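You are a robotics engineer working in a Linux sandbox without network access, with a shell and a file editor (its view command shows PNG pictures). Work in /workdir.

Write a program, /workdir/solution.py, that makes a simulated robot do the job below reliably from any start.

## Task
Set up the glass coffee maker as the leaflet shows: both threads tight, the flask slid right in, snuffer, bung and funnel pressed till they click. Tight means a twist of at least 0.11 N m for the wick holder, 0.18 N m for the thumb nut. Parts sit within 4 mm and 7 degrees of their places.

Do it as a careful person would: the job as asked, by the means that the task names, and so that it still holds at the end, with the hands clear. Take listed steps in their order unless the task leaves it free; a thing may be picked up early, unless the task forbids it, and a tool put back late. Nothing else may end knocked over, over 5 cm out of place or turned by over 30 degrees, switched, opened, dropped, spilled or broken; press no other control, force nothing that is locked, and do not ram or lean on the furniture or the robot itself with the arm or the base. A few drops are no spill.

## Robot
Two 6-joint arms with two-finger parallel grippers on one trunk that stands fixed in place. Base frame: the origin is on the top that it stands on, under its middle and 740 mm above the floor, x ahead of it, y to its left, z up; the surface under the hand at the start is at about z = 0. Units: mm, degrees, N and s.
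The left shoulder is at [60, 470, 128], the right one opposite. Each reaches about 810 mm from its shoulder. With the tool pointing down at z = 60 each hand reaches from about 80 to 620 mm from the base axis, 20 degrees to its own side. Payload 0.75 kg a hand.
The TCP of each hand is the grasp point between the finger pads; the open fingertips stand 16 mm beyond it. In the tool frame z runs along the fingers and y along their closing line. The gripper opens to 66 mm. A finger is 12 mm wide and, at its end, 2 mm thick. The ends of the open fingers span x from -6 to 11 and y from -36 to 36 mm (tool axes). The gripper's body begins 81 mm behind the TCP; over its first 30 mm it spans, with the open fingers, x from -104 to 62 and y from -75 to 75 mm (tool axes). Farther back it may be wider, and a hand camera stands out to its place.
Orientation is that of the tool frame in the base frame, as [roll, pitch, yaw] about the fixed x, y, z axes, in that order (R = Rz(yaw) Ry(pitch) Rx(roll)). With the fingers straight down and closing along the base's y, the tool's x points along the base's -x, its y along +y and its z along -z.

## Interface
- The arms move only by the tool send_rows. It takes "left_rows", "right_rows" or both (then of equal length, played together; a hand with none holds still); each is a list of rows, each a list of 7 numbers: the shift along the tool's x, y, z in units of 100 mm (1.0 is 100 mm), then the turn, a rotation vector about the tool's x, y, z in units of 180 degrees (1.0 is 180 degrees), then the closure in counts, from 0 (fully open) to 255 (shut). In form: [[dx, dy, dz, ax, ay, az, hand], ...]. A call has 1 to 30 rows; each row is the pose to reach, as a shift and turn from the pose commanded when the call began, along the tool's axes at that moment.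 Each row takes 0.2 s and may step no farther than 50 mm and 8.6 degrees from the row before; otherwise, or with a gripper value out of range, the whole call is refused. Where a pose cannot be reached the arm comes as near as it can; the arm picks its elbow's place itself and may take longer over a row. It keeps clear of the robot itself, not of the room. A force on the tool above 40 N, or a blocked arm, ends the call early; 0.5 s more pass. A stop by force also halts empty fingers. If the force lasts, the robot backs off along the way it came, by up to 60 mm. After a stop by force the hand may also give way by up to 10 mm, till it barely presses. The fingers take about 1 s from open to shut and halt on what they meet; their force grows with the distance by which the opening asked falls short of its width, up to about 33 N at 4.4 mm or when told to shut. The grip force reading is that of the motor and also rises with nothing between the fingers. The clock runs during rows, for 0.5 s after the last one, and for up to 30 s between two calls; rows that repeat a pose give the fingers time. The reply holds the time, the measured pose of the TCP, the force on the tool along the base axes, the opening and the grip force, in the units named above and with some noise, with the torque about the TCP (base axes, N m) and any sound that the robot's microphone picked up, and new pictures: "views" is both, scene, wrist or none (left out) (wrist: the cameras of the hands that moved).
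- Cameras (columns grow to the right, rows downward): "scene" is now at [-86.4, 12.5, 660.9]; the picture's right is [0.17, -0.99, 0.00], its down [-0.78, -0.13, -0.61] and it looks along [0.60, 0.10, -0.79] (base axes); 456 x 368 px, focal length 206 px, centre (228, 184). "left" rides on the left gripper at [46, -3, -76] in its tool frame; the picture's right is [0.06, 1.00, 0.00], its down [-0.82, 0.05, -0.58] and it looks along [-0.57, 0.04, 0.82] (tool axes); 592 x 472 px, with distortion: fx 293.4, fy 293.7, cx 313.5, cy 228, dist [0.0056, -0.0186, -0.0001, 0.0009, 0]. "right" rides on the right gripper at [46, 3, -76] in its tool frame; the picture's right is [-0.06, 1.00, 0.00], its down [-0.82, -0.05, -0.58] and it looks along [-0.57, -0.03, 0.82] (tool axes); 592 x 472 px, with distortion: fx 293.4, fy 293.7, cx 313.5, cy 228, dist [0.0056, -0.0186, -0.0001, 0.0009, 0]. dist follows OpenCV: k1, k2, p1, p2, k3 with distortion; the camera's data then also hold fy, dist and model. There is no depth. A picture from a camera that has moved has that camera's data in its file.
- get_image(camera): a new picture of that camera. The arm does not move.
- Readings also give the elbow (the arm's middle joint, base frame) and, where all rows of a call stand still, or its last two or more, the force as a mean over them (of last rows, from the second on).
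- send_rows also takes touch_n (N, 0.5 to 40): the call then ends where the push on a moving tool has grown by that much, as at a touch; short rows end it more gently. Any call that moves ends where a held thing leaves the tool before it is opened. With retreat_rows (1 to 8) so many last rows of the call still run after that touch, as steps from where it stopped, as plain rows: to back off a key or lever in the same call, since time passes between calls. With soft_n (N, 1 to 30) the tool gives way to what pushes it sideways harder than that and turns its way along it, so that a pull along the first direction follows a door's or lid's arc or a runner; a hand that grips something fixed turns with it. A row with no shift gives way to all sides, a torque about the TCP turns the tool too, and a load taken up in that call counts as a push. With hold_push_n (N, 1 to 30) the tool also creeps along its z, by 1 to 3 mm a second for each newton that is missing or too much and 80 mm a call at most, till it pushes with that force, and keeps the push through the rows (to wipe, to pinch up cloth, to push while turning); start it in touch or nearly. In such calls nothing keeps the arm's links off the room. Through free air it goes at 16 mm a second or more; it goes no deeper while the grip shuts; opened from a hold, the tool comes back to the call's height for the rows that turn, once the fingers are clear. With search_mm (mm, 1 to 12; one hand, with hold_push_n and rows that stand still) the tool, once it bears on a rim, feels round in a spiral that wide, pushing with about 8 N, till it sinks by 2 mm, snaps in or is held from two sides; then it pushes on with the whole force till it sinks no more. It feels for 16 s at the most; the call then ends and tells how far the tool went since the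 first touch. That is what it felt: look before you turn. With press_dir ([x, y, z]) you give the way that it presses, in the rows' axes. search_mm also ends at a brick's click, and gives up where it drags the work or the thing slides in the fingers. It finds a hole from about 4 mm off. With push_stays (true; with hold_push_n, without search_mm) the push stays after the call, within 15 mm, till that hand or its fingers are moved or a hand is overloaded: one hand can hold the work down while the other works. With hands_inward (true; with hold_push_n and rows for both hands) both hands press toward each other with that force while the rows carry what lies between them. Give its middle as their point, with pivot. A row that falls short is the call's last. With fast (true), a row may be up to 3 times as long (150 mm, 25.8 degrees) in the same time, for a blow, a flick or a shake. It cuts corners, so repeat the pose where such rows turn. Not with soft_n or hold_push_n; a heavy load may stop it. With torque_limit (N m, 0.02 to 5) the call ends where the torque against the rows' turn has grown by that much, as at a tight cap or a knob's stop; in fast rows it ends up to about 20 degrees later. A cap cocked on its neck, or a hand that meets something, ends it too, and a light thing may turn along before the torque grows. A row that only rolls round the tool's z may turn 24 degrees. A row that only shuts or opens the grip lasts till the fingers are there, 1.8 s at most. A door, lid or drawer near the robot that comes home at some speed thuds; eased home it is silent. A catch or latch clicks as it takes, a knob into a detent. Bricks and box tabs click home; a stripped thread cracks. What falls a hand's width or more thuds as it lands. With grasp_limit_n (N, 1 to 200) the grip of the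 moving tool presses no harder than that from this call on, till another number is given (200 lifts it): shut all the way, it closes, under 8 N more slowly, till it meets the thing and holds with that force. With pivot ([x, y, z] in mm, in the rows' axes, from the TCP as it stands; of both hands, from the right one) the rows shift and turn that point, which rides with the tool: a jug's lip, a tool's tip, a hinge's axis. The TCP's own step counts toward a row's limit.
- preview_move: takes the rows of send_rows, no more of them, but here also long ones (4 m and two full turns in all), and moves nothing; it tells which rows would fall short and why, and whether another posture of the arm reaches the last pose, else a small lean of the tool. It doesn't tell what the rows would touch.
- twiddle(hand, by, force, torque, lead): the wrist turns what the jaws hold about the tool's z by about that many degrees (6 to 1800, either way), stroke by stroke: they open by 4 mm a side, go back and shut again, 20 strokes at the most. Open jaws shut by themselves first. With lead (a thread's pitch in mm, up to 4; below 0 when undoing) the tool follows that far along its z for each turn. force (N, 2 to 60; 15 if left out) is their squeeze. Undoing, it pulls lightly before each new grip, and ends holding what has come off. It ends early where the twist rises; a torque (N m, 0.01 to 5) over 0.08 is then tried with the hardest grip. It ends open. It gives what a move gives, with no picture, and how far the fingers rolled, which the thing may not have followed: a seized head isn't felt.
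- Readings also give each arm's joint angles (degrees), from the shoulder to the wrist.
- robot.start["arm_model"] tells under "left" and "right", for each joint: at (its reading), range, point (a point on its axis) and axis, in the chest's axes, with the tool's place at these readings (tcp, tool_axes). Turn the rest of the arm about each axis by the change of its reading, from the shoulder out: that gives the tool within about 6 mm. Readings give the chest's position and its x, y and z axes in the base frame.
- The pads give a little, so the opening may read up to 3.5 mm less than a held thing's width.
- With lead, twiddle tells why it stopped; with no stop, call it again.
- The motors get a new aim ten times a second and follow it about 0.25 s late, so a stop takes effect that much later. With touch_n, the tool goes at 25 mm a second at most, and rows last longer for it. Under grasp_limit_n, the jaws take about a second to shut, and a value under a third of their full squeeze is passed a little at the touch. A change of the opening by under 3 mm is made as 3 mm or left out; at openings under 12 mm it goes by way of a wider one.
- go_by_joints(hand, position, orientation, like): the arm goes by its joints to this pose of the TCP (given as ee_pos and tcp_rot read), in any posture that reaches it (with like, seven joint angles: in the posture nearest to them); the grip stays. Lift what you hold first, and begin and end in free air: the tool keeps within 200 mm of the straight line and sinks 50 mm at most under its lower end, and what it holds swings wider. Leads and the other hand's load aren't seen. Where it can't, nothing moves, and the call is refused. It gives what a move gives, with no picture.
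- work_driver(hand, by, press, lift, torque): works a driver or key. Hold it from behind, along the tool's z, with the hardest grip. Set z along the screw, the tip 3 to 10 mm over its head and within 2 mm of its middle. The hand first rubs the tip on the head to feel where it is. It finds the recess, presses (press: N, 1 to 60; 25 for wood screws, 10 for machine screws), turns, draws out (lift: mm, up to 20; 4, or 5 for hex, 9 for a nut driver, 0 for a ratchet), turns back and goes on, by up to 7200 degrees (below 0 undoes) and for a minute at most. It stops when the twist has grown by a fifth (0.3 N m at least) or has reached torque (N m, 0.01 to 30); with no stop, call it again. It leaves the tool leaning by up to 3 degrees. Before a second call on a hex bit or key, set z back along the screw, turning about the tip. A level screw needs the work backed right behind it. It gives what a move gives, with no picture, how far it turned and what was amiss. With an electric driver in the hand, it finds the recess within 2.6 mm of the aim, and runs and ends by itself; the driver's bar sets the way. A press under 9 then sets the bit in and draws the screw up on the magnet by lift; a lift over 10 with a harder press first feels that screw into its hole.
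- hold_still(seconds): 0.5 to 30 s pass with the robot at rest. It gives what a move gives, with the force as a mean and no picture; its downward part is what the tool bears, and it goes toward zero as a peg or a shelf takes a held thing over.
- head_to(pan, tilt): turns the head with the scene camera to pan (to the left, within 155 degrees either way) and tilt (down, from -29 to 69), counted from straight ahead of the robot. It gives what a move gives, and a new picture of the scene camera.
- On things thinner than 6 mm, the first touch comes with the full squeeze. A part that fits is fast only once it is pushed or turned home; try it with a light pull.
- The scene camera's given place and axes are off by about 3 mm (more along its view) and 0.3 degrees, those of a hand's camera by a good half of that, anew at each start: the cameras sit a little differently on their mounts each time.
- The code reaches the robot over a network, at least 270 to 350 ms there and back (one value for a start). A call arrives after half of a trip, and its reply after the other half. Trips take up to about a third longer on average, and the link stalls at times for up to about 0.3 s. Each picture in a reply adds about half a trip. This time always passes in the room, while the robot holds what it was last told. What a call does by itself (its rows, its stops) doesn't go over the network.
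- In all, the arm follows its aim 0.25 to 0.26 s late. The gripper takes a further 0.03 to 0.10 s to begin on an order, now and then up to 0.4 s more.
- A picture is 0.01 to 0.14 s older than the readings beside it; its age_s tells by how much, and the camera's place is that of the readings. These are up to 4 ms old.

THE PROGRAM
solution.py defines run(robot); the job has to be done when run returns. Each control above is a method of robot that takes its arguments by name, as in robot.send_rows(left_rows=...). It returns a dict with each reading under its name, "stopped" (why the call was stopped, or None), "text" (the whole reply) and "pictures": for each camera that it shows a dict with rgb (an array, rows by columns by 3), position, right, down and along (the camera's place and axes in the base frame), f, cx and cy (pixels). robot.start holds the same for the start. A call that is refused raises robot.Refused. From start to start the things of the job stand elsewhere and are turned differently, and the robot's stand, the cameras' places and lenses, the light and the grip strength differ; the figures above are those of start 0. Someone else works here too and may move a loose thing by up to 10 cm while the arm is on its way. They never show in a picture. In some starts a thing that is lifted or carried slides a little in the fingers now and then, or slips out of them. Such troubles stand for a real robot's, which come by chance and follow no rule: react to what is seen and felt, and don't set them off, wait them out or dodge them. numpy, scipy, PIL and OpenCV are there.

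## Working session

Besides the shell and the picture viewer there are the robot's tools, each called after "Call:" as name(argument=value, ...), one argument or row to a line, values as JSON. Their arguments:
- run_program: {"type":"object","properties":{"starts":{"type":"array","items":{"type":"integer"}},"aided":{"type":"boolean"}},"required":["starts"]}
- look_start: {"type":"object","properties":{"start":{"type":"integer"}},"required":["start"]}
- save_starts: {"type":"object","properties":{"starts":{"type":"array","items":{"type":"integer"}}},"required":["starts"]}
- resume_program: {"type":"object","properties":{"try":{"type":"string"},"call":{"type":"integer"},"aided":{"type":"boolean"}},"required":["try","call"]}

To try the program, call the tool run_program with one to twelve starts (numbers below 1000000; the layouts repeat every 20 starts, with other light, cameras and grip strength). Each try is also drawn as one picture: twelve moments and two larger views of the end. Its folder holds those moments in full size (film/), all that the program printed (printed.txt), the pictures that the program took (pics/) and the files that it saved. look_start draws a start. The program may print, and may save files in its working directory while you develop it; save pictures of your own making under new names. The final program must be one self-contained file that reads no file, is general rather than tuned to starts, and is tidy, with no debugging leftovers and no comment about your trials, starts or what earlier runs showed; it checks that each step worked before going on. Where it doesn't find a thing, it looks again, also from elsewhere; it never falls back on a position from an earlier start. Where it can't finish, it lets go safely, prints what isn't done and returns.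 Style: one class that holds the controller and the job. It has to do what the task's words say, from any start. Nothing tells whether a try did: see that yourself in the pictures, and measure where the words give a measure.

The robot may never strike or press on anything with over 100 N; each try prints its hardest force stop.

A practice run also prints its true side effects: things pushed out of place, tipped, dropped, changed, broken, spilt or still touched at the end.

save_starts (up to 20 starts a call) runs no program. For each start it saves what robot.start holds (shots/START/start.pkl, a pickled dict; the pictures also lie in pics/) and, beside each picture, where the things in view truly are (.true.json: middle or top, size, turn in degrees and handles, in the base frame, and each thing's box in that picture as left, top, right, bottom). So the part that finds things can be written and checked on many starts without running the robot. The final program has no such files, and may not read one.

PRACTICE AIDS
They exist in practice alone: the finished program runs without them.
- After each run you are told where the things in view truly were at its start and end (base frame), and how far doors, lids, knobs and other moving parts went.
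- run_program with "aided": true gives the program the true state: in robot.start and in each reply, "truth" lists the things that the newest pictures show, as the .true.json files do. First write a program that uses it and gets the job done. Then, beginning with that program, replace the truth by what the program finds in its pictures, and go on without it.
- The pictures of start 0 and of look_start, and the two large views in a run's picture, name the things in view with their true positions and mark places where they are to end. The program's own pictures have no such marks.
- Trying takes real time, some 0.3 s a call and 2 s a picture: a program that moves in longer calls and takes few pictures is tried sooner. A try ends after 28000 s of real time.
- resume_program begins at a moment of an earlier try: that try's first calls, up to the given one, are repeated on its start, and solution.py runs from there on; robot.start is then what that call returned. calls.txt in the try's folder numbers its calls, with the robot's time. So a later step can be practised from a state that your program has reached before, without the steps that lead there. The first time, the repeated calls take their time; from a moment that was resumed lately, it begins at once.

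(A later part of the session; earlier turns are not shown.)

View /workdir/runs/002_start1/pics/000_scene.png

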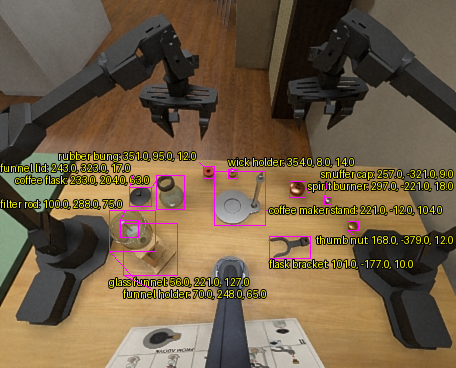

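```bash
cd /workdir; cat > tab.py <<'E'
import json,glob,pickle,numpy as np
for s in range(20):
    T={}
    for f in glob.glob(f'shots/{s}/pics/*.true.json'):
        for t in json.load(open(f))['things']: T[t['name']]=t
    d=pickle.load(open(f'shots/{s}/start.pkl','rb'))
    print('---',s,d['left_ee_pos'],d['right_ee_pos'],d['head pan, tilt'],d['chest position'],d['arm_model']['left']['point'][0],d['arm_model']['right']['point'][0], d['pictures']['scene']['position'])
    for n in sorted(T): 
        t=T[n]; print('   %-20s'%n,t['centre'],t['size'],t['yaw'],t['tilt'],t['foot_top_z'])
E
python3 tab.py
python3 -c "
import cv2,numpy as np
ims=[cv2.imread(f'shots/{s}/pics/000_scene.png') for s in range(20)]
print([i.shape for i in ims])
for k in range(2):
    sub=[cv2.resize(i,(456,368)) for i in ims[k*10:k*10+10]]+[np.zeros((368,456,3),np.uint8)]*2
    cv2.imwrite(f'pics/all{k}.png',np.vstack([np.hstack(sub[r*4:r*4+4]) for r in range(3)]))
"
```

```text
--- 0 [258.0, 131.3, 297.3] [278.0, -75.7, 296.1] [9.7, 52.4] [0.1, 0.1, 127.9] [60.0, 470.0, -48.0] [60.0, -470.0, -48.0] [-86.4  12.5 660.9]
   coffee flask         [527.0, 266.0, 63.0] [80.0, 80.0, 126.0] 58.0 0 [0.0, 126.0]
   coffee maker stand   [453.0, 55.0, 104.0] [154.0, 124.0, 207.0] 81.0 0 [0.0, 207.0]
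   filter rod           [384.0, 361.0, 75.0] [34.0, 34.0, 117.0] 69.0 0 [16.0, 133.0]
   flask bracket        [481.0, -243.0, 10.0] [116.0, 56.0, 20.0] 75.0 0 [0.0, 20.0]
   funnel holder        [362.0, 315.0, 65.0] [150.0, 80.0, 130.0] 69.0 0 [0.0, 130.0]
   funnel lid           [590.0, 402.0, 17.0] [74.0, 74.0, 34.0] 74.0 0 [0.0, 34.0]
   glass funnel         [355.0, 286.0, 127.0] [70.0, 70.0, 217.0] 69.0 0 [18.0, 235.0]
   leaflet              [174.0, -92.0, 133.0] [420.0, 193.0, 265.0] 92.0 0 [0.0, 265.0]
   rubber bung          [569.0, 77.0, 12.0] [42.0, 42.0, 24.0] 67.0 0 [0.0, 24.0]
   snuffer cap          [588.0, -217.0, 9.0] [18.0, 18.0, 18.0] 84.0 0 [0.0, 18.0]
   spirit burner        [502.0, -86.0, 18.0] [52.0, 52.0, 36.0] 71.0 0 [0.0, 36.0]
   thumb nut            [452.0, -352.0, 12.0] [28.0, 28.0, 23.0] 68.0 0 [0.0, 23.0]
   wick holder          [579.0, -5.0, 14.0] [31.0, 31.0, 27.0] 120.0 0 [0.0, 27.0]
--- 1 [265.3, 115.7, 297.3] [303.7, -181.4, 297.3] [2.7, 58.2] [-0.0, -0.0, 128.1] [60.0, 470.0, -48.0] [60.0, -470.0, -48.0] [-91.4   3.3 653.7]
   coffee flask         [233.0, 204.0, 63.0] [80.0, 80.0, 126.0] 69.0 0 [0.0, 126.0]
   coffee maker stand   [221.0, -12.0, 104.0] [154.0, 124.0, 207.0] 94.0 0 [0.0, 207.0]
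   filter rod           [100.0, 288.0, 75.0] [34.0, 34.0, 117.0] 57.0 0 [16.0, 133.0]
   flask bracket        [101.0, -177.0, 10.0] [116.0, 56.0, 20.0] 104.0 0 [0.0, 20.0]
   funnel holder        [70.0, 248.0, 65.0] [150.0, 80.0, 130.0] 57.0 0 [0.0, 130.0]
   funnel lid           [243.0, 323.0, 17.0] [74.0, 74.0, 34.0] 119.0 0 [0.0, 34.0]
   glass funnel         [56.0, 221.0, 127.0] [70.0, 70.0, 217.0] 57.0 0 [18.0, 235.0]
   rubber bung          [351.0, 95.0, 12.0] [42.0, 42.0, 24.0] 110.0 0 [0.0, 24.0]
   snuffer cap          [257.0, -321.0, 9.0] [18.0, 18.0, 18.0] 61.0 0 [0.0, 18.0]
   spirit burner        [297.0, -221.0, 18.0] [52.0, 52.0, 36.0] 106.0 0 [0.0, 36.0]
   thumb nut            [168.0, -379.0, 12.0] [28.0, 28.0, 23.0] 70.0 0 [0.0, 23.0]
   wick holder          [354.0, 8.0, 14.0] [31.0, 31.0, 27.0] 67.0 0 [0.0, 27.0]
--- 2 [300.1, 468.7, 323.9] [311.5, -280.3, 323.8] [2.2, 53.7] [-0.1, -0.3, 127.9] [60.0, 470.0, -48.0] [60.0, -470.0, -48.0] [-86.7   2.8 659.2]
   coffee flask         [317.0, 217.0, 63.0] [80.0, 80.0, 126.0] 73.0 0 [0.0, 126.0]
   coffee maker stand   [163.0, -26.0, 104.0] [154.0, 124.0, 207.0] 71.0 0 [0.0, 207.0]
   filter rod           [150.0, 244.0, 75.0] [34.0, 34.0, 117.0] 61.0 0 [16.0, 133.0]
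   flask bracket        [112.0, -303.0, 10.0] [116.0, 56.0, 20.0] 91.0 0 [0.0, 20.0]
   funnel holder        [122.0, 202.0, 65.0] [150.0, 80.0, 130.0] 61.0 0 [0.0, 130.0]
   funnel lid           [323.0, 324.0, 17.0] [74.0, 74.0, 34.0] 84.0 0 [0.0, 34.0]
   glass funnel         [111.0, 174.0, 127.0] [70.0, 70.0, 217.0] 61.0 0 [18.0, 235.0]
   rubber bung          [328.0, 118.0, 12.0] [42.0, 42.0, 24.0] 89.0 0 [0.0, 24.0]
   snuffer cap          [251.0, -255.0, 9.0] [18.0, 18.0, 18.0] 113.0 0 [0.0, 18.0]
   spirit burner        [317.0, -198.0, 18.0] [52.0, 52.0, 36.0] 99.0 0 [0.0, 36.0]
   thumb nut            [290.0, -336.0, 12.0] [28.0, 28.0, 23.0] 70.0 0 [0.0, 23.0]
   wick holder          [244.0, -193.0, 14.0] [31.0, 31.0, 27.0] 100.0 0 [0.0, 27.0]
--- 3 [396.8, 469.4, 291.3] [323.8, -265.2, 297.9] [-0.7, 58.6] [-0.0, 0.0, 127.8] [60.0, 470.0, -48.0] [60.0, -470.0, -48.0] [-91.8  -0.7 653.1]
   coffee flask         [287.0, 195.0, 63.0] [80.0, 80.0, 126.0] 103.0 0 [0.0, 126.0]
   coffee maker stand   [216.0, -45.0, 104.0] [154.0, 124.0, 207.0] 115.0 0 [0.0, 207.0]
   filter rod           [69.0, 225.0, 75.0] [34.0, 34.0, 117.0] 109.0 0 [16.0, 133.0]
   flask bracket        [227.0, -281.0, 10.0] [116.0, 56.0, 20.0] 87.0 0 [0.0, 20.0]
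   funnel lid           [219.0, 372.0, 17.0] [74.0, 74.0, 34.0] 122.0 0 [0.0, 34.0]
   glass funnel         [96.0, 150.0, 127.0] [70.0, 70.0, 217.0] 109.0 0 [18.0, 235.0]
   rubber bung          [348.0, 106.0, 12.0] [42.0, 42.0, 24.0] 98.0 0 [0.0, 24.0]
   snuffer cap          [292.0, -339.0, 9.0] [18.0, 18.0, 18.0] 91.0 0 [0.0, 18.0]
   spirit burner        [346.0, -193.0, 18.0] [52.0, 52.0, 36.0] 116.0 0 [0.0, 36.0]
   thumb nut            [304.0, -394.0, 12.0] [28.0, 28.0, 23.0] 92.0 0 [0.0, 23.0]
   wick holder          [356.0, -92.0, 14.0] [31.0, 31.0, 27.0] 65.0 0 [0.0, 27.0]
--- 4 [260.7, 126.9, 297.5] [271.5, -96.9, 296.4] [4.0, 51.5] [-0.0, -0.1, 127.9] [60.0, 470.0, -48.0] [60.0, -470.0, -48.0] [-84.6   5.4 662.1]
   coffee flask         [514.0, 257.0, 63.0] [80.0, 80.0, 126.0] 84.0 0 [0.0, 126.0]
   coffee maker stand   [412.0, 68.0, 104.0] [154.0, 124.0, 207.0] 62.0 0 [0.0, 207.0]
   filter rod           [343.0, 386.0, 75.0] [34.0, 34.0, 117.0] 125.0 0 [16.0, 133.0]
   flask bracket        [436.0, -238.0, 10.0] [116.0, 56.0, 20.0] 120.0 0 [0.0, 20.0]
   funnel holder        [369.0, 342.0, 65.0] [150.0, 80.0, 130.0] 125.0 0 [0.0, 130.0]
   funnel lid           [530.0, 401.0, 17.0] [74.0, 74.0, 34.0] 78.0 0 [0.0, 34.0]
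   glass funnel         [389.0, 320.0, 127.0] [70.0, 70.0, 217.0] 125.0 0 [18.0, 235.0]
   leaflet              [194.0, 19.0, 133.0] [420.0, 193.0, 265.0] 87.0 0 [0.0, 265.0]
   rubber bung          [586.0, 172.0, 12.0] [42.0, 42.0, 24.0] 92.0 0 [0.0, 24.0]
   snuffer cap          [577.0, -209.0, 9.0] [18.0, 18.0, 18.0] 105.0 0 [0.0, 18.0]
   spirit burner        [567.0, -149.0, 18.0] [52.0, 52.0, 36.0] 89.0 0 [0.0, 36.0]
   thumb nut            [442.0, -370.0, 12.0] [28.0, 28.0, 23.0] 84.0 0 [0.0, 23.0]
   wick holder          [582.0, -57.0, 14.0] [31.0, 31.0, 27.0] 112.0 0 [0.0, 27.0]
--- 5 [277.9, 81.8, 296.0] [256.7, -131.9, 297.9] [1.8, 64.9] [-0.0, 0.1, 128.1] [60.0, 470.0, -48.0] [60.0, -470.0, -48.0] [-99.2   1.8 646. ]
   coffee flask         [337.0, 207.0, 63.0] [80.0, 80.0, 126.0] 99.0 0 [0.0, 126.0]
   coffee maker stand   [191.0, 31.0, 104.0] [154.0, 124.0, 207.0] 77.0 0 [0.0, 207.0]
   filter rod           [172.0, 324.0, 75.0] [34.0, 34.0, 117.0] 56.0 0 [16.0, 133.0]
   flask bracket        [159.0, -255.0, 10.0] [116.0, 56.0, 20.0] 65.0 0 [0.0, 20.0]
   funnel holder        [140.0, 285.0, 65.0] [150.0, 80.0, 130.0] 56.0 0 [0.0, 130.0]
   funnel lid           [336.0, 353.0, 17.0] [74.0, 74.0, 34.0] 65.0 0 [0.0, 34.0]
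   glass funnel         [127.0, 258.0, 127.0] [70.0, 70.0, 217.0] 56.0 0 [18.0, 235.0]
   rubber bung          [308.0, 14.0, 12.0] [42.0, 42.0, 24.0] 84.0 0 [0.0, 24.0]
   snuffer cap          [363.0, -261.0, 9.0] [18.0, 18.0, 18.0] 90.0 0 [0.0, 18.0]
   spirit burner        [157.0, -135.0, 18.0] [52.0, 52.0, 36.0] 64.0 0 [0.0, 36.0]
   thumb nut            [235.0, -413.0, 12.0] [28.0, 28.0, 23.0] 70.0 0 [0.0, 23.0]
   wick holder          [325.0, -195.0, 14.0] [31.0, 31.0, 27.0] 65.0 0 [0.0, 27.0]
--- 6 [300.4, 470.7, 323.8] [335.5, -373.3, 298.8] [5.3, 68.8] [-0.0, -0.0, 127.8] [60.0, 470.0, -48.0] [60.0, -470.0, -48.0] [-104.3    5.3  642.1]
   coffee flask         [197.0, 163.0, 63.0] [80.0, 80.0, 126.0] 64.0 0 [0.0, 126.0]
   coffee maker stand   [156.0, -68.0, 104.0] [154.0, 124.0, 207.0] 127.0 0 [0.0, 207.0]
   filter rod           [5.0, 223.0, 75.0] [34.0, 34.0, 117.0] 109.0 0 [16.0, 133.0]
   flask bracket        [167.0, -256.0, 10.0] [116.0, 56.0, 20.0] 82.0 0 [0.0, 20.0]
   funnel lid           [214.0, 284.0, 17.0] [74.0, 74.0, 34.0] 59.0 0 [0.0, 34.0]
   glass funnel         [32.0, 148.0, 127.0] [70.0, 70.0, 217.0] 109.0 0 [18.0, 235.0]
   rubber bung          [317.0, -17.0, 12.0] [42.0, 42.0, 24.0] 81.0 0 [0.0, 24.0]
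   snuffer cap          [239.0, -339.0, 9.0] [18.0, 18.0, 18.0] 102.0 0 [0.0, 18.0]
   spirit burner        [260.0, -230.0, 18.0] [52.0, 52.0, 36.0] 84.0 0 [0.0, 36.0]
   thumb nut            [274.0, -389.0, 12.0] [28.0, 28.0, 23.0] 60.0 0 [0.0, 23.0]
   wick holder          [300.0, -105.0, 14.0] [31.0, 31.0, 27.0] 100.0 0 [0.0, 27.0]
--- 7 [263.2, 120.9, 296.9] [306.1, -176.8, 297.5] [0.6, 62.8] [0.1, 0.1, 128.0] [60.0, 470.0, -48.0] [60.0, -470.0, -48.0] [-96.6   0.7 648.4]
   coffee flask         [292.0, 222.0, 63.0] [80.0, 80.0, 126.0] 105.0 0 [0.0, 126.0]
   coffee maker stand   [148.0, 30.0, 104.0] [154.0, 124.0, 207.0] 95.0 0 [0.0, 207.0]
   filter rod           [102.0, 282.0, 75.0] [34.0, 34.0, 117.0] 120.0 0 [16.0, 133.0]
   flask bracket        [97.0, -297.0, 10.0] [116.0, 56.0, 20.0] 108.0 0 [0.0, 20.0]
   funnel holder        [124.0, 236.0, 65.0] [150.0, 80.0, 130.0] 120.0 0 [0.0, 130.0]
   funnel lid           [291.0, 359.0, 17.0] [74.0, 74.0, 34.0] 95.0 0 [0.0, 34.0]
   glass funnel         [142.0, 212.0, 127.0] [70.0, 70.0, 217.0] 120.0 0 [18.0, 235.0]
   rubber bung          [308.0, 27.0, 12.0] [42.0, 42.0, 24.0] 69.0 0 [0.0, 24.0]
   snuffer cap          [387.0, -231.0, 9.0] [18.0, 18.0, 18.0] 76.0 0 [0.0, 18.0]
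   spirit burner        [302.0, -220.0, 18.0] [52.0, 52.0, 36.0] 62.0 0 [0.0, 36.0]
   thumb nut            [307.0, -339.0, 12.0] [28.0, 28.0, 23.0] 99.0 0 [0.0, 23.0]
   wick holder          [372.0, 19.0, 14.0] [31.0, 31.0, 27.0] 65.0 0 [0.0, 27.0]
--- 8 [396.6, 471.8, 292.3] [294.1, -298.0, 298.9] [5.7, 57.7] [0.2, -0.1, 128.0] [60.0, 470.0, -48.0] [60.0, -470.0, -48.0] [-91.1   6.9 654.3]
   coffee flask         [177.0, 122.0, 63.0] [80.0, 80.0, 126.0] 79.0 0 [0.0, 126.0]
   coffee maker stand   [161.0, -62.0, 104.0] [154.0, 124.0, 207.0] 97.0 0 [0.0, 207.0]
   filter rod           [63.0, 293.0, 75.0] [34.0, 34.0, 117.0] 90.0 0 [16.0, 133.0]
   flask bracket        [83.0, -257.0, 10.0] [116.0, 56.0, 20.0] 119.0 0 [0.0, 20.0]
   funnel lid           [268.0, 313.0, 17.0] [74.0, 74.0, 34.0] 114.0 0 [0.0, 34.0]
   glass funnel         [63.0, 213.0, 127.0] [70.0, 70.0, 217.0] 90.0 0 [18.0, 235.0]
   rubber bung          [290.0, 71.0, 12.0] [42.0, 42.0, 24.0] 97.0 0 [0.0, 24.0]
   snuffer cap          [186.0, -210.0, 9.0] [18.0, 18.0, 18.0] 109.0 0 [0.0, 18.0]
   spirit burner        [297.0, -263.0, 18.0] [52.0, 52.0, 36.0] 88.0 0 [0.0, 36.0]
   thumb nut            [329.0, -404.0, 12.0] [28.0, 28.0, 23.0] 73.0 0 [0.0, 23.0]
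   wick holder          [230.0, -251.0, 14.0] [31.0, 31.0, 27.0] 93.0 0 [0.0, 27.0]
--- 9 [274.4, 91.1, 296.5] [304.7, -178.9, 297.5] [6.6, 62.1] [-0.0, 0.1, 128.1] [60.0, 470.0, -48.0] [60.0, -470.0, -48.0] [-96.3   7.4 649.1]
   coffee flask         [231.0, 193.0, 63.0] [80.0, 80.0, 126.0] 110.0 0 [0.0, 126.0]
   coffee maker stand   [201.0, -10.0, 104.0] [154.0, 124.0, 207.0] 83.0 0 [0.0, 207.0]
   filter rod           [34.0, 308.0, 75.0] [34.0, 34.0, 117.0] 109.0 0 [16.0, 133.0]
   flask bracket        [193.0, -228.0, 10.0] [116.0, 56.0, 20.0] 71.0 0 [0.0, 20.0]
   funnel holder        [46.0, 260.0, 65.0] [150.0, 80.0, 130.0] 109.0 0 [0.0, 130.0]
   funnel lid           [360.0, 212.0, 17.0] [74.0, 74.0, 34.0] 86.0 0 [0.0, 34.0]
   glass funnel         [60.0, 233.0, 127.0] [70.0, 70.0, 217.0] 109.0 0 [18.0, 235.0]
   rubber bung          [341.0, 62.0, 12.0] [42.0, 42.0, 24.0] 70.0 0 [0.0, 24.0]
   snuffer cap          [369.0, -272.0, 9.0] [18.0, 18.0, 18.0] 96.0 0 [0.0, 18.0]
   spirit burner        [309.0, -216.0, 18.0] [52.0, 52.0, 36.0] 76.0 0 [0.0, 36.0]
   thumb nut            [175.0, -351.0, 12.0] [28.0, 28.0, 23.0] 92.0 0 [0.0, 23.0]
   wick holder          [346.0, -16.0, 14.0] [31.0, 31.0, 27.0] 82.0 0 [0.0, 27.0]
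--- 10 [306.0, 177.8, 297.6] [274.0, -89.1, 296.6] [2.2, 52.4] [-0.0, -0.1, 128.0] [60.0, 470.0, -48.0] [60.0, -470.0, -48.0] [-85.4   2.9 660.9]
   coffee flask         [534.0, 243.0, 63.0] [80.0, 80.0, 126.0] 93.0 0 [0.0, 126.0]
   coffee maker stand   [422.0, 31.0, 104.0] [154.0, 124.0, 207.0] 109.0 0 [0.0, 207.0]
   filter rod           [394.0, 312.0, 75.0] [34.0, 34.0, 117.0] 112.0 0 [16.0, 133.0]
   flask bracket        [359.0, -173.0, 10.0] [116.0, 56.0, 20.0] 100.0 0 [0.0, 20.0]
   funnel holder        [409.0, 264.0, 65.0] [150.0, 80.0, 130.0] 112.0 0 [0.0, 130.0]
   funnel lid           [479.0, 431.0, 17.0] [74.0, 74.0, 34.0] 93.0 0 [0.0, 34.0]
   glass funnel         [424.0, 237.0, 127.0] [70.0, 70.0, 217.0] 112.0 0 [18.0, 235.0]
   leaflet              [198.0, 154.0, 133.0] [420.0, 193.0, 265.0] 92.0 0 [0.0, 265.0]
   rubber bung          [575.0, 129.0, 12.0] [42.0, 42.0, 24.0] 112.0 0 [0.0, 24.0]
   snuffer cap          [590.0, -272.0, 9.0] [18.0, 18.0, 18.0] 119.0 0 [0.0, 18.0]
   spirit burner        [575.0, -164.0, 18.0] [52.0, 52.0, 36.0] 100.0 0 [0.0, 36.0]
   thumb nut            [496.0, -313.0, 12.0] [28.0, 28.0, 23.0] 55.0 0 [0.0, 23.0]
   wick holder          [603.0, 41.0, 14.0] [31.0, 31.0, 27.0] 86.0 0 [0.0, 27.0]
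--- 11 [280.8, 68.1, 296.3] [297.4, -191.4, 297.4] [6.1, 58.0] [-0.2, -0.0, 127.9] [60.0, 470.0, -48.0] [60.0, -470.0, -48.0] [-91.5   7.3 654. ]
   coffee flask         [237.0, 208.0, 63.0] [80.0, 80.0, 126.0] 114.0 0 [0.0, 126.0]
   coffee maker stand   [150.0, -14.0, 104.0] [154.0, 124.0, 207.0] 68.0 0 [0.0, 207.0]
   filter rod           [21.0, 271.0, 75.0] [34.0, 34.0, 117.0] 122.0 0 [16.0, 133.0]
   flask bracket        [228.0, -227.0, 10.0] [116.0, 56.0, 20.0] 90.0 0 [0.0, 20.0]
   funnel holder        [45.0, 227.0, 65.0] [150.0, 80.0, 130.0] 122.0 0 [0.0, 130.0]
   funnel lid           [177.0, 331.0, 17.0] [74.0, 74.0, 34.0] 96.0 0 [0.0, 34.0]
   glass funnel         [64.0, 203.0, 127.0] [70.0, 70.0, 217.0] 122.0 0 [18.0, 235.0]
   rubber bung          [331.0, 33.0, 12.0] [42.0, 42.0, 24.0] 104.0 0 [0.0, 24.0]
   snuffer cap          [366.0, -291.0, 9.0] [18.0, 18.0, 18.0] 75.0 0 [0.0, 18.0]
   spirit burner        [344.0, -192.0, 18.0] [52.0, 52.0, 36.0] 89.0 0 [0.0, 36.0]
   thumb nut            [363.0, -340.0, 12.0] [28.0, 28.0, 23.0] 57.0 0 [0.0, 23.0]
   wick holder          [347.0, -103.0, 14.0] [31.0, 31.0, 27.0] 100.0 0 [0.0, 27.0]
--- 12 [396.3, 471.2, 291.3] [345.1, -380.3, 298.5] [-3.5, 54.7] [-0.0, -0.1, 128.0] [60.0, 470.0, -48.0] [60.0, -470.0, -48.0] [-87.6  -4.4 658. ]
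   coffee flask         [349.0, 192.0, 63.0] [80.0, 80.0, 126.0] 82.0 0 [0.0, 126.0]
   coffee maker stand   [192.0, -45.0, 104.0] [154.0, 124.0, 207.0] 84.0 0 [0.0, 207.0]
   filter rod           [177.0, 205.0, 75.0] [34.0, 34.0, 117.0] 53.0 0 [16.0, 133.0]
   flask bracket        [133.0, -276.0, 10.0] [116.0, 56.0, 20.0] 105.0 0 [0.0, 20.0]
   funnel lid           [307.0, 334.0, 17.0] [74.0, 74.0, 34.0] 59.0 0 [0.0, 34.0]
   glass funnel         [129.0, 141.0, 127.0] [70.0, 70.0, 217.0] 53.0 0 [18.0, 235.0]
   rubber bung          [288.0, 92.0, 12.0] [42.0, 42.0, 24.0] 60.0 0 [0.0, 24.0]
   snuffer cap          [218.0, -187.0, 9.0] [18.0, 18.0, 18.0] 90.0 0 [0.0, 18.0]
   spirit burner        [332.0, -189.0, 18.0] [52.0, 52.0, 36.0] 120.0 0 [0.0, 36.0]
   thumb nut            [277.0, -396.0, 12.0] [28.0, 28.0, 23.0] 102.0 0 [0.0, 23.0]
   wick holder          [228.0, -232.0, 14.0] [31.0, 31.0, 27.0] 117.0 0 [0.0, 27.0]
--- 13 [277.2, 82.4, 296.4] [303.1, -183.3, 297.8] [0.1, 66.3] [0.1, -0.0, 128.0] [60.0, 470.0, -48.0] [60.0, -470.0, -48.0] [-1.009e+02  1.000e-01  6.446e+02]
   coffee flask         [186.0, 222.0, 63.0] [80.0, 80.0, 126.0] 79.0 0 [0.0, 126.0]
   coffee maker stand   [145.0, 32.0, 104.0] [154.0, 124.0, 207.0] 71.0 0 [0.0, 207.0]
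   filter rod           [39.0, 309.0, 75.0] [34.0, 34.0, 117.0] 78.0 0 [16.0, 133.0]
   flask bracket        [239.0, -300.0, 10.0] [116.0, 56.0, 20.0] 64.0 0 [0.0, 20.0]
   funnel holder        [24.0, 261.0, 65.0] [150.0, 80.0, 130.0] 78.0 0 [0.0, 130.0]
   funnel lid           [305.0, 333.0, 17.0] [74.0, 74.0, 34.0] 93.0 0 [0.0, 34.0]
   glass funnel         [22.0, 231.0, 127.0] [70.0, 70.0, 217.0] 78.0 0 [18.0, 235.0]
   rubber bung          [281.0, 133.0, 12.0] [42.0, 42.0, 24.0] 72.0 0 [0.0, 24.0]
   snuffer cap          [346.0, -184.0, 9.0] [18.0, 18.0, 18.0] 110.0 0 [0.0, 18.0]
   spirit burner        [251.0, -133.0, 18.0] [52.0, 52.0, 36.0] 102.0 0 [0.0, 36.0]
   thumb nut            [186.0, -432.0, 12.0] [28.0, 28.0, 23.0] 98.0 0 [0.0, 23.0]
   wick holder          [361.0, -90.0, 14.0] [31.0, 31.0, 27.0] 128.0 0 [0.0, 27.0]
--- 14 [301.1, 470.8, 343.5] [307.0, -285.3, 349.1] [1.0, 68.8] [-0.0, -0.0, 128.1] [60.0, 470.0, -48.0] [60.0, -470.0, -48.0] [-104.1    1.   642.2]
   coffee flask         [238.0, 160.0, 63.0] [80.0, 80.0, 126.0] 97.0 0 [0.0, 126.0]
   coffee maker stand   [212.0, 1.0, 104.0] [154.0, 124.0, 207.0] 69.0 0 [0.0, 207.0]
   filter rod           [17.0, 233.0, 75.0] [34.0, 34.0, 117.0] 109.0 0 [16.0, 133.0]
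   flask bracket        [201.0, -305.0, 10.0] [116.0, 56.0, 20.0] 92.0 0 [0.0, 20.0]
   funnel lid           [270.0, 288.0, 17.0] [74.0, 74.0, 34.0] 60.0 0 [0.0, 34.0]
   glass funnel         [43.0, 157.0, 127.0] [70.0, 70.0, 217.0] 109.0 0 [18.0, 235.0]
   rubber bung          [356.0, 39.0, 12.0] [42.0, 42.0, 24.0] 88.0 0 [0.0, 24.0]
   snuffer cap          [286.0, -169.0, 9.0] [18.0, 18.0, 18.0] 69.0 0 [0.0, 18.0]
   spirit burner        [279.0, -258.0, 18.0] [52.0, 52.0, 36.0] 83.0 0 [0.0, 36.0]
   thumb nut            [303.0, -349.0, 12.0] [28.0, 28.0, 23.0] 79.0 0 [0.0, 23.0]
   wick holder          [217.0, -180.0, 14.0] [31.0, 31.0, 27.0] 73.0 0 [0.0, 27.0]
--- 15 [396.6, 470.3, 290.7] [341.3, -431.2, 298.8] [-5.1, 65.4] [0.2, 0.0, 128.0] [60.0, 470.0, -48.0] [60.0, -470.0, -48.0] [-100.1   -5.4  645.5]
   coffee flask         [137.0, 58.0, 63.0] [80.0, 80.0, 126.0] 94.0 0 [0.0, 126.0]
   coffee maker stand   [125.0, -93.0, 104.0] [154.0, 124.0, 207.0] 94.0 0 [0.0, 207.0]
   filter rod           [41.0, 259.0, 75.0] [34.0, 34.0, 117.0] 101.0 0 [16.0, 133.0]
   flask bracket        [126.0, -290.0, 10.0] [116.0, 56.0, 20.0] 78.0 0 [0.0, 20.0]
   funnel lid           [250.0, 297.0, 17.0] [74.0, 74.0, 34.0] 61.0 0 [0.0, 34.0]
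   glass funnel         [56.0, 180.0, 127.0] [70.0, 70.0, 217.0] 101.0 0 [18.0, 235.0]
   rubber bung          [295.0, -24.0, 12.0] [42.0, 42.0, 24.0] 127.0 0 [0.0, 24.0]
   snuffer cap          [286.0, -353.0, 9.0] [18.0, 18.0, 18.0] 97.0 0 [0.0, 18.0]
   spirit burner        [265.0, -264.0, 18.0] [52.0, 52.0, 36.0] 73.0 0 [0.0, 36.0]
   thumb nut            [256.0, -441.0, 12.0] [28.0, 28.0, 23.0] 123.0 0 [0.0, 23.0]
   wick holder          [273.0, -193.0, 14.0] [31.0, 31.0, 27.0] 126.0 0 [0.0, 27.0]
--- 16 [276.2, 85.4, 296.5] [257.1, -131.8, 297.5] [9.3, 62.7] [-0.1, -0.1, 128.1] [60.0, 470.0, -48.0] [60.0, -470.0, -48.0] [-97.3  10.3 648.5]
   coffee flask         [234.0, 165.0, 63.0] [80.0, 80.0, 126.0] 91.0 0 [0.0, 126.0]
   coffee maker stand   [205.0, -32.0, 104.0] [154.0, 124.0, 207.0] 96.0 0 [0.0, 207.0]
   filter rod           [100.0, 320.0, 75.0] [34.0, 34.0, 117.0] 71.0 0 [16.0, 133.0]
   flask bracket        [194.0, -228.0, 10.0] [116.0, 56.0, 20.0] 59.0 0 [0.0, 20.0]
   funnel holder        [80.0, 274.0, 65.0] [150.0, 80.0, 130.0] 71.0 0 [0.0, 130.0]
   funnel lid           [276.0, 276.0, 17.0] [74.0, 74.0, 34.0] 119.0 0 [0.0, 34.0]
   glass funnel         [74.0, 244.0, 127.0] [70.0, 70.0, 217.0] 71.0 0 [18.0, 235.0]
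   rubber bung          [359.0, 143.0, 12.0] [42.0, 42.0, 24.0] 73.0 0 [0.0, 24.0]
   snuffer cap          [283.0, -264.0, 9.0] [18.0, 18.0, 18.0] 99.0 0 [0.0, 18.0]
   spirit burner        [303.0, -201.0, 18.0] [52.0, 52.0, 36.0] 97.0 0 [0.0, 36.0]
   thumb nut            [387.0, -332.0, 12.0] [28.0, 28.0, 23.0] 91.0 0 [0.0, 23.0]
   wick holder          [354.0, -16.0, 14.0] [31.0, 31.0, 27.0] 115.0 0 [0.0, 27.0]
--- 17 [276.6, 85.9, 296.8] [255.0, -135.6, 317.8] [-12.4, 63.6] [-0.0, -0.1, 127.9] [60.0, 470.0, -48.0] [60.0, -470.0, -48.0] [-99.1 -13.4 647.5]
   coffee flask         [112.0, -210.0, 63.0] [80.0, 80.0, 126.0] -106.0 0 [0.0, 126.0]
   coffee maker stand   [205.0, -12.0, 104.0] [154.0, 124.0, 207.0] -130.0 0 [0.0, 207.0]
   filter rod           [278.0, -371.0, 75.0] [34.0, 34.0, 117.0] -123.0 0 [16.0, 133.0]
   flask bracket        [151.0, 172.0, 10.0] [116.0, 56.0, 20.0] -62.0 0 [0.0, 20.0]
   funnel holder        [308.0, -331.0, 65.0] [150.0, 80.0, 130.0] -123.0 0 [0.0, 130.0]
   funnel lid           [9.0, -322.0, 17.0] [74.0, 74.0, 34.0] -107.0 0 [0.0, 34.0]
   glass funnel         [321.0, -304.0, 127.0] [70.0, 70.0, 217.0] -123.0 0 [18.0, 235.0]
   leaflet              [499.0, 55.0, 133.0] [420.0, 193.0, 265.0] -98.0 0 [0.0, 265.0]
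   rubber bung          [49.0, -94.0, 12.0] [42.0, 42.0, 24.0] -108.0 0 [0.0, 24.0]
   snuffer cap          [15.0, 208.0, 9.0] [18.0, 18.0, 18.0] -71.0 0 [0.0, 18.0]
   spirit burner        [-26.0, 125.0, 18.0] [52.0, 52.0, 36.0] -89.0 0 [0.0, 36.0]
   thumb nut            [110.0, 301.0, 12.0] [28.0, 28.0, 23.0] -63.0 0 [0.0, 23.0]
   wick holder          [44.0, 101.0, 14.0] [31.0, 31.0, 27.0] -114.0 0 [0.0, 27.0]
--- 18 [396.4, 469.0, 291.3] [301.3, -290.3, 298.3] [-0.8, 62.7] [-0.1, 0.1, 127.9] [60.0, 470.0, -48.0] [60.0, -470.0, -48.0] [-96.6  -0.8 648.4]
   coffee flask         [345.0, 201.0, 63.0] [80.0, 80.0, 126.0] 105.0 0 [0.0, 126.0]
   coffee maker stand   [166.0, -20.0, 104.0] [154.0, 124.0, 207.0] 110.0 0 [0.0, 207.0]
   filter rod           [97.0, 255.0, 75.0] [34.0, 34.0, 117.0] 59.0 0 [16.0, 133.0]
   flask bracket        [194.0, -303.0, 10.0] [116.0, 56.0, 20.0] 107.0 0 [0.0, 20.0]
   funnel lid           [300.0, 319.0, 17.0] [74.0, 74.0, 34.0] 119.0 0 [0.0, 34.0]
   glass funnel         [56.0, 186.0, 127.0] [70.0, 70.0, 217.0] 59.0 0 [18.0, 235.0]
   rubber bung          [317.0, 12.0, 12.0] [42.0, 42.0, 24.0] 65.0 0 [0.0, 24.0]
   snuffer cap          [354.0, -319.0, 9.0] [18.0, 18.0, 18.0] 117.0 0 [0.0, 18.0]
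   spirit burner        [371.0, -196.0, 18.0] [52.0, 52.0, 36.0] 89.0 0 [0.0, 36.0]
   thumb nut            [233.0, -414.0, 12.0] [28.0, 28.0, 23.0] 126.0 0 [0.0, 23.0]
   wick holder          [303.0, -113.0, 14.0] [31.0, 31.0, 27.0] 99.0 0 [0.0, 27.0]
--- 19 [300.3, 470.4, 323.8] [309.1, -281.4, 330.6] [3.7, 68.8] [-0.0, 0.0, 127.9] [60.0, 470.0, -48.0] [60.0, -470.0, -48.0] [-104.2    3.6  642.1]
   coffee flask         [265.0, 195.0, 63.0] [80.0, 80.0, 126.0] 66.0 0 [0.0, 126.0]
   coffee maker stand   [151.0, -50.0, 104.0] [154.0, 124.0, 207.0] 72.0 0 [0.0, 207.0]
   filter rod           [35.0, 252.0, 75.0] [34.0, 34.0, 117.0] 67.0 0 [16.0, 133.0]
   flask bracket        [59.0, -242.0, 10.0] [116.0, 56.0, 20.0] 59.0 0 [0.0, 20.0]
   funnel lid           [182.0, 334.0, 17.0] [74.0, 74.0, 34.0] 98.0 0 [0.0, 34.0]
   glass funnel         [3.0, 178.0, 127.0] [70.0, 70.0, 217.0] 67.0 0 [18.0, 235.0]
   rubber bung          [276.0, 89.0, 12.0] [42.0, 42.0, 24.0] 91.0 0 [0.0, 24.0]
   snuffer cap          [162.0, -279.0, 9.0] [18.0, 18.0, 18.0] 126.0 0 [0.0, 18.0]
   spirit burner        [259.0, -195.0, 18.0] [52.0, 52.0, 36.0] 115.0 0 [0.0, 36.0]
   thumb nut            [164.0, -360.0, 12.0] [28.0, 28.0, 23.0] 89.0 0 [0.0, 23.0]
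   wick holder          [287.0, -87.0, 14.0] [31.0, 31.0, 27.0] 100.0 0 [0.0, 27.0]
[(368, 456, 3), (368, 456, 3), (368, 456, 3), (368, 456, 3), (368, 456, 3), (368, 456, 3), (368, 456, 3), (368, 456, 3), (368, 456, 3), (368, 456, 3), (368, 456, 3), (368, 456, 3), (368, 456, 3), (368, 456, 3), (368, 456, 3), (368, 456, 3), (368, 456, 3), (368, 456, 3), (368, 456, 3), (368, 456, 3)]
```

View /workdir/pics/all0.png

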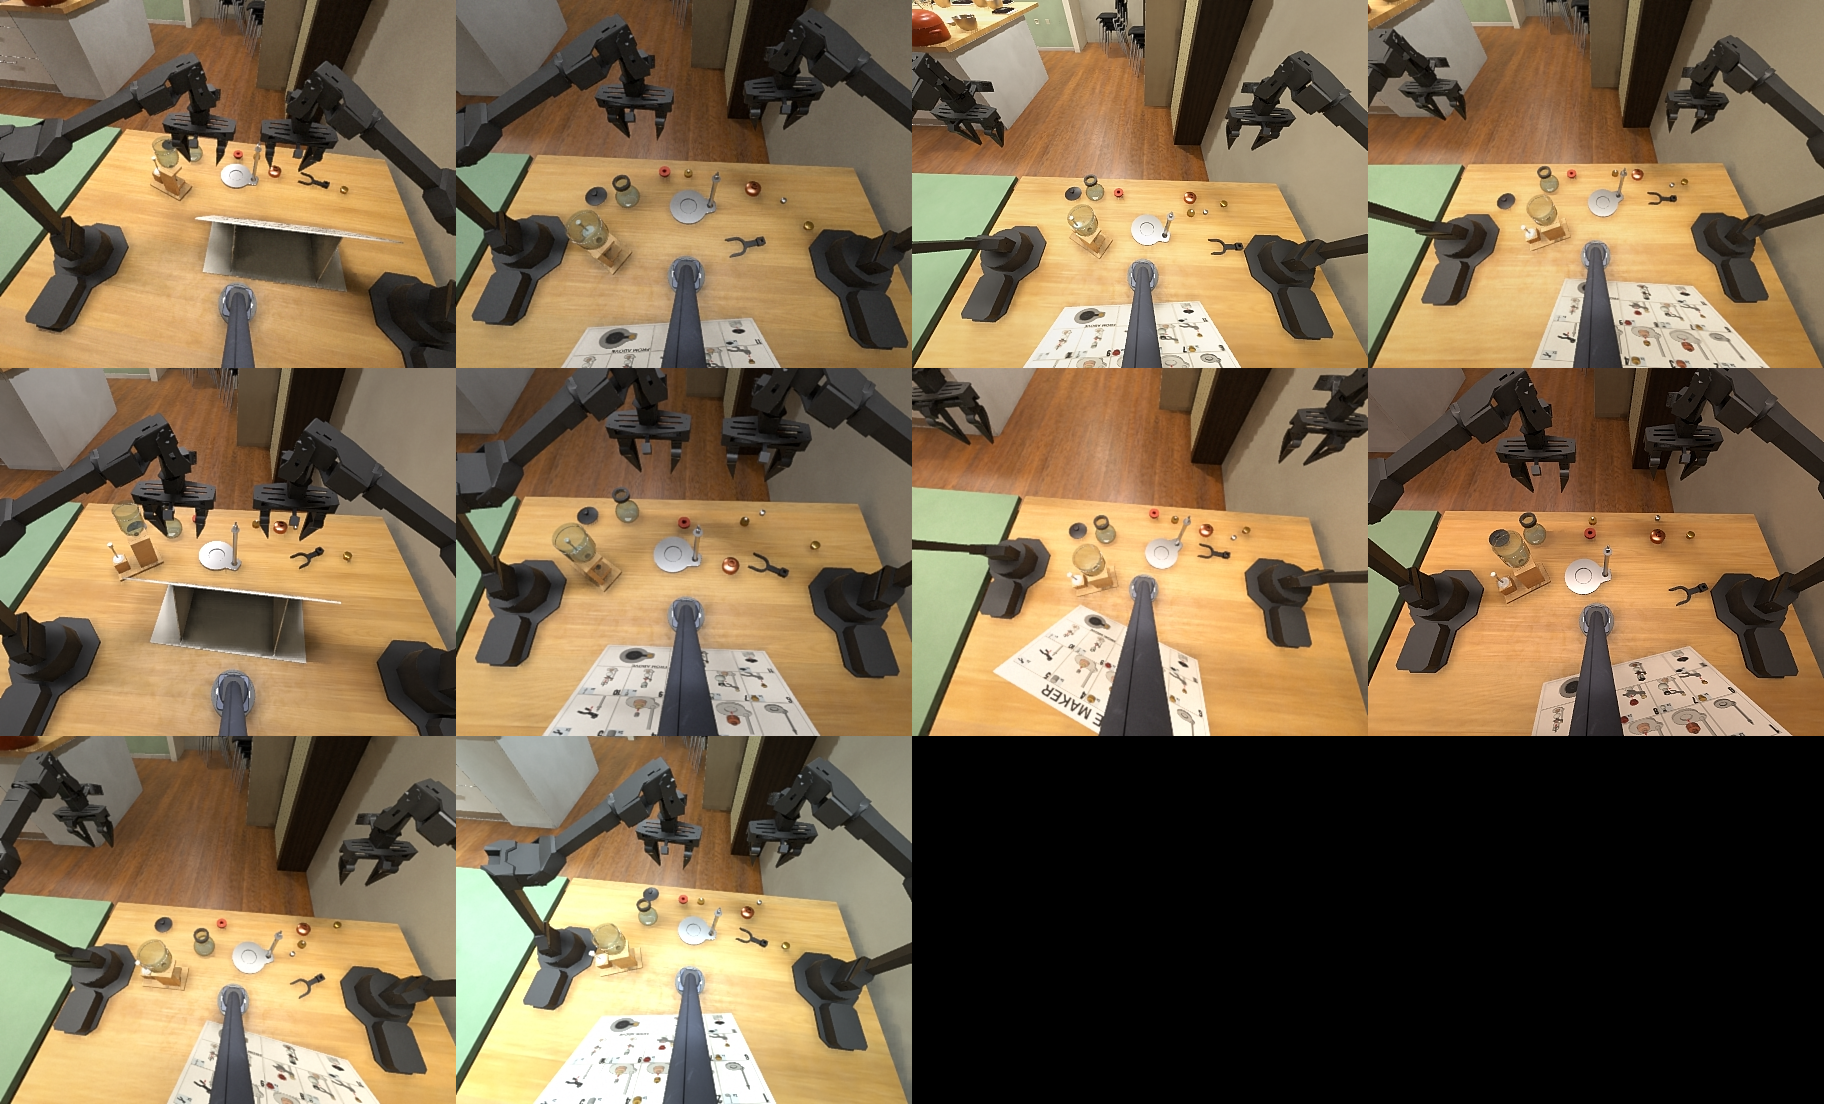

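View /workdir/pics/all1.png

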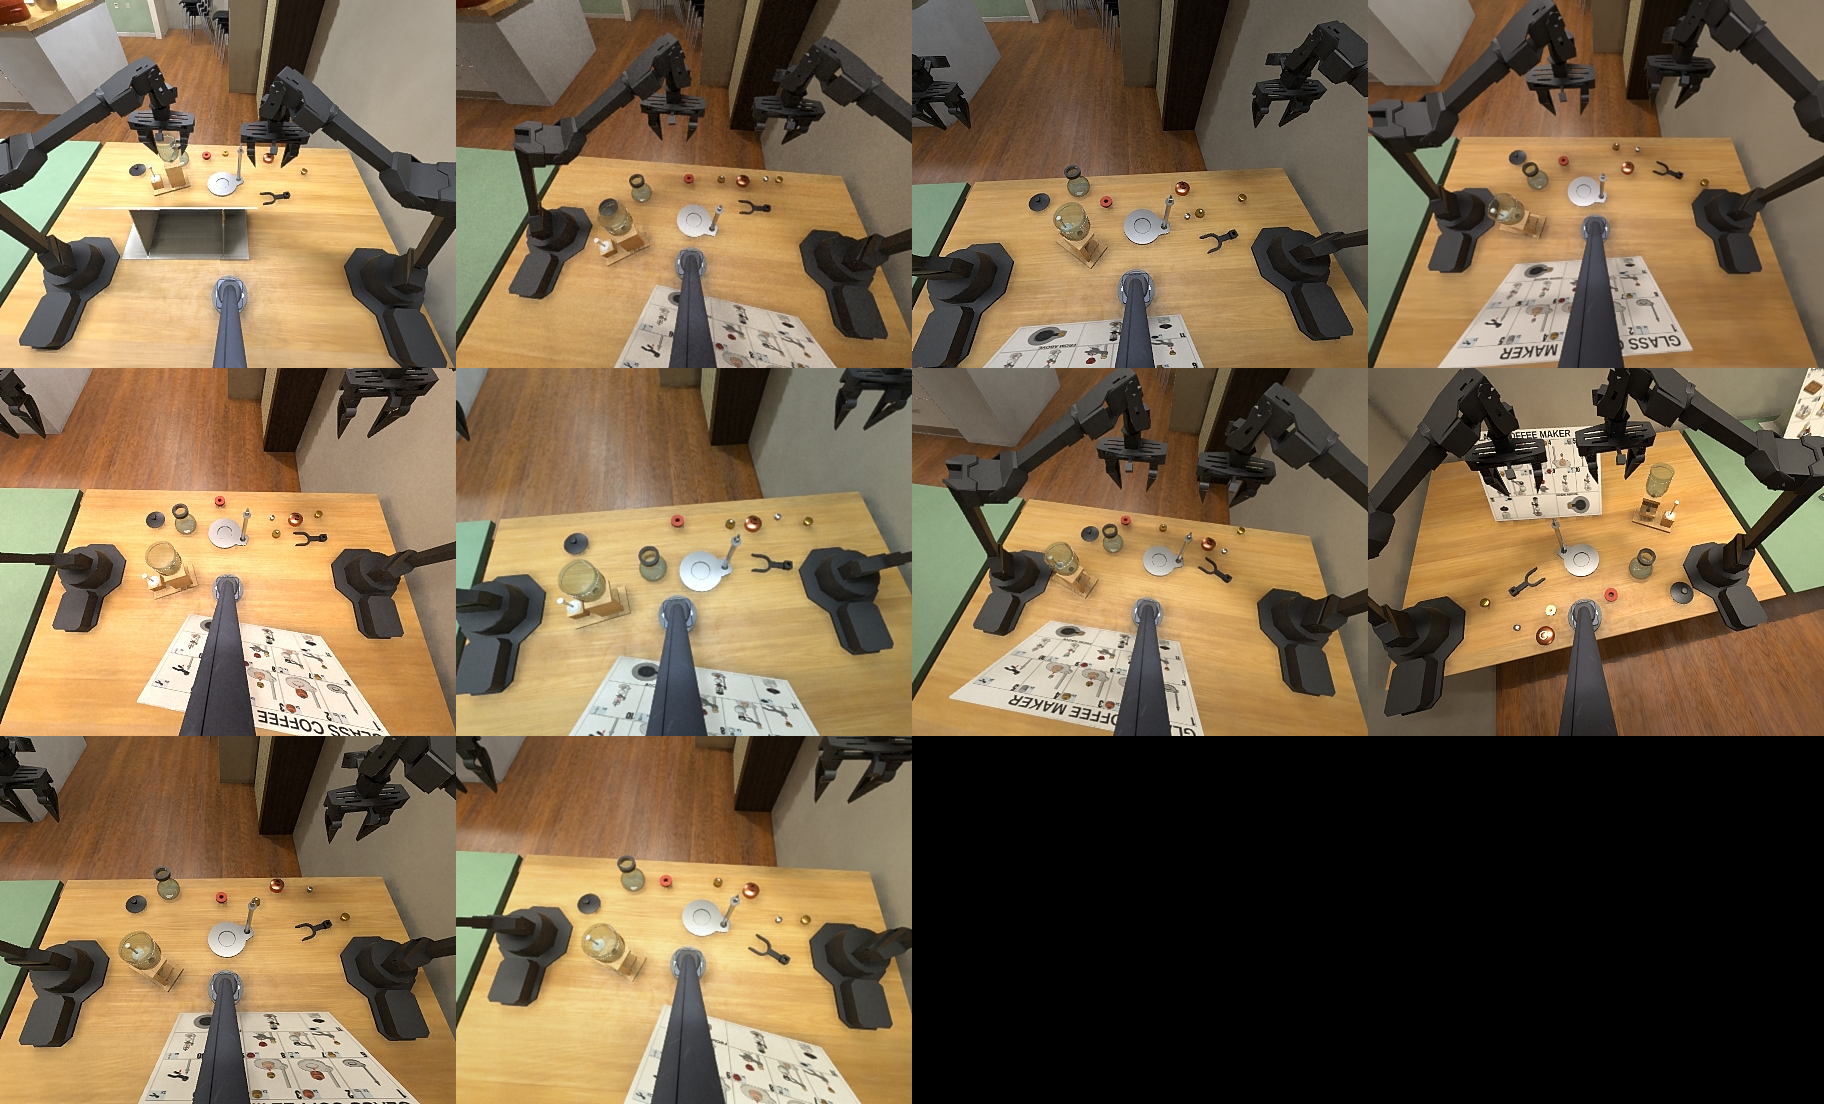

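```bash
cd /workdir; mkdir -p dev; cat > dev/base0.py <<'E'
import numpy as np, cv2, pickle
from scipy.spatial.transform import Rotation as Rot
DOWN=np.diag([-1.,1,-1])
def rz(a): return Rot.from_euler('z',a,degrees=True).as_matrix()
def ry(a): return Rot.from_euler('y',a,degrees=True).as_matrix()
def rx(a): return Rot.from_euler('x',a,degrees=True).as_matrix()
class B:
    def __init__(s,robot):
        s.r=robot; s.last=robot.start; s.cmd={}; s.g={'left':0,'right':0}; s.log=[]
        for h in ('left','right'):
            s.cmd[h]=s.read(h)
    def read(s,h):
        return np.array(s.last[h+'_ee_pos']),Rot.from_euler('xyz',s.last[h+'_tcp_rot'],degrees=True).as_matrix()
    def go(s,h,p,R,g=None,views=None,step=30,**k):
        p0,R0=s.cmd[h]; p=np.array(p,float)
        d=R0.T@(p-p0); w=Rot.from_matrix(R0.T@R).as_rotvec()
        n=int(min(28,max(1,np.ceil(np.linalg.norm(d)/step),np.ceil(np.degrees(np.linalg.norm(w))/7))))
        if g is not None: s.g[h]=g
        rows=[[*(d*t/100),*(w*t/np.pi),s.g[h]] for t in list(np.arange(1,n+1)/n)+[1,1]]
        a={h+'_rows':[[float(x) for x in r] for r in rows]}
        if views: a['views']=views
        s.last=s.r.send_rows(**a,**k); s.cmd[h]=(p,R)
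        s.log.append(s.last)
        pm,Rm=s.read(h)
        print(h,'to',p.round(1),'err',(pm-p).round(1),np.degrees(Rot.from_matrix(Rm@R.T).as_rotvec()).round(1),'F',s.last[h+'_force'],s.last['stopped'])
        return s.last
    def dump(s,n='log.pkl'):
        pickle.dump([dict(x) for x in s.log],open(n,'wb'))
E
cat dev/base0.py > solution.py; cat >> solution.py <<'E'
def run(robot):
    b=B(robot)
    print(dir(robot))
    r=b.go('right',[250,-250,330],DOWN)
    print(r['text']); print(r.keys())
    for p,pitch in (([330,60,300],-20),([400,150,260],-20),([400,0,260],-20),([390,150,170],-15),([390,-30,170],-15),([380,60,100],-10)):
        r=b.go('left',p,rz(-8)@ry(pitch)@DOWN,views='wrist')
    print(r['text'])
    print(robot.preview_move(left_rows=[[3,0,0,0,0,0,0]]))
    b.dump()
E
```

```text
(no output)
```

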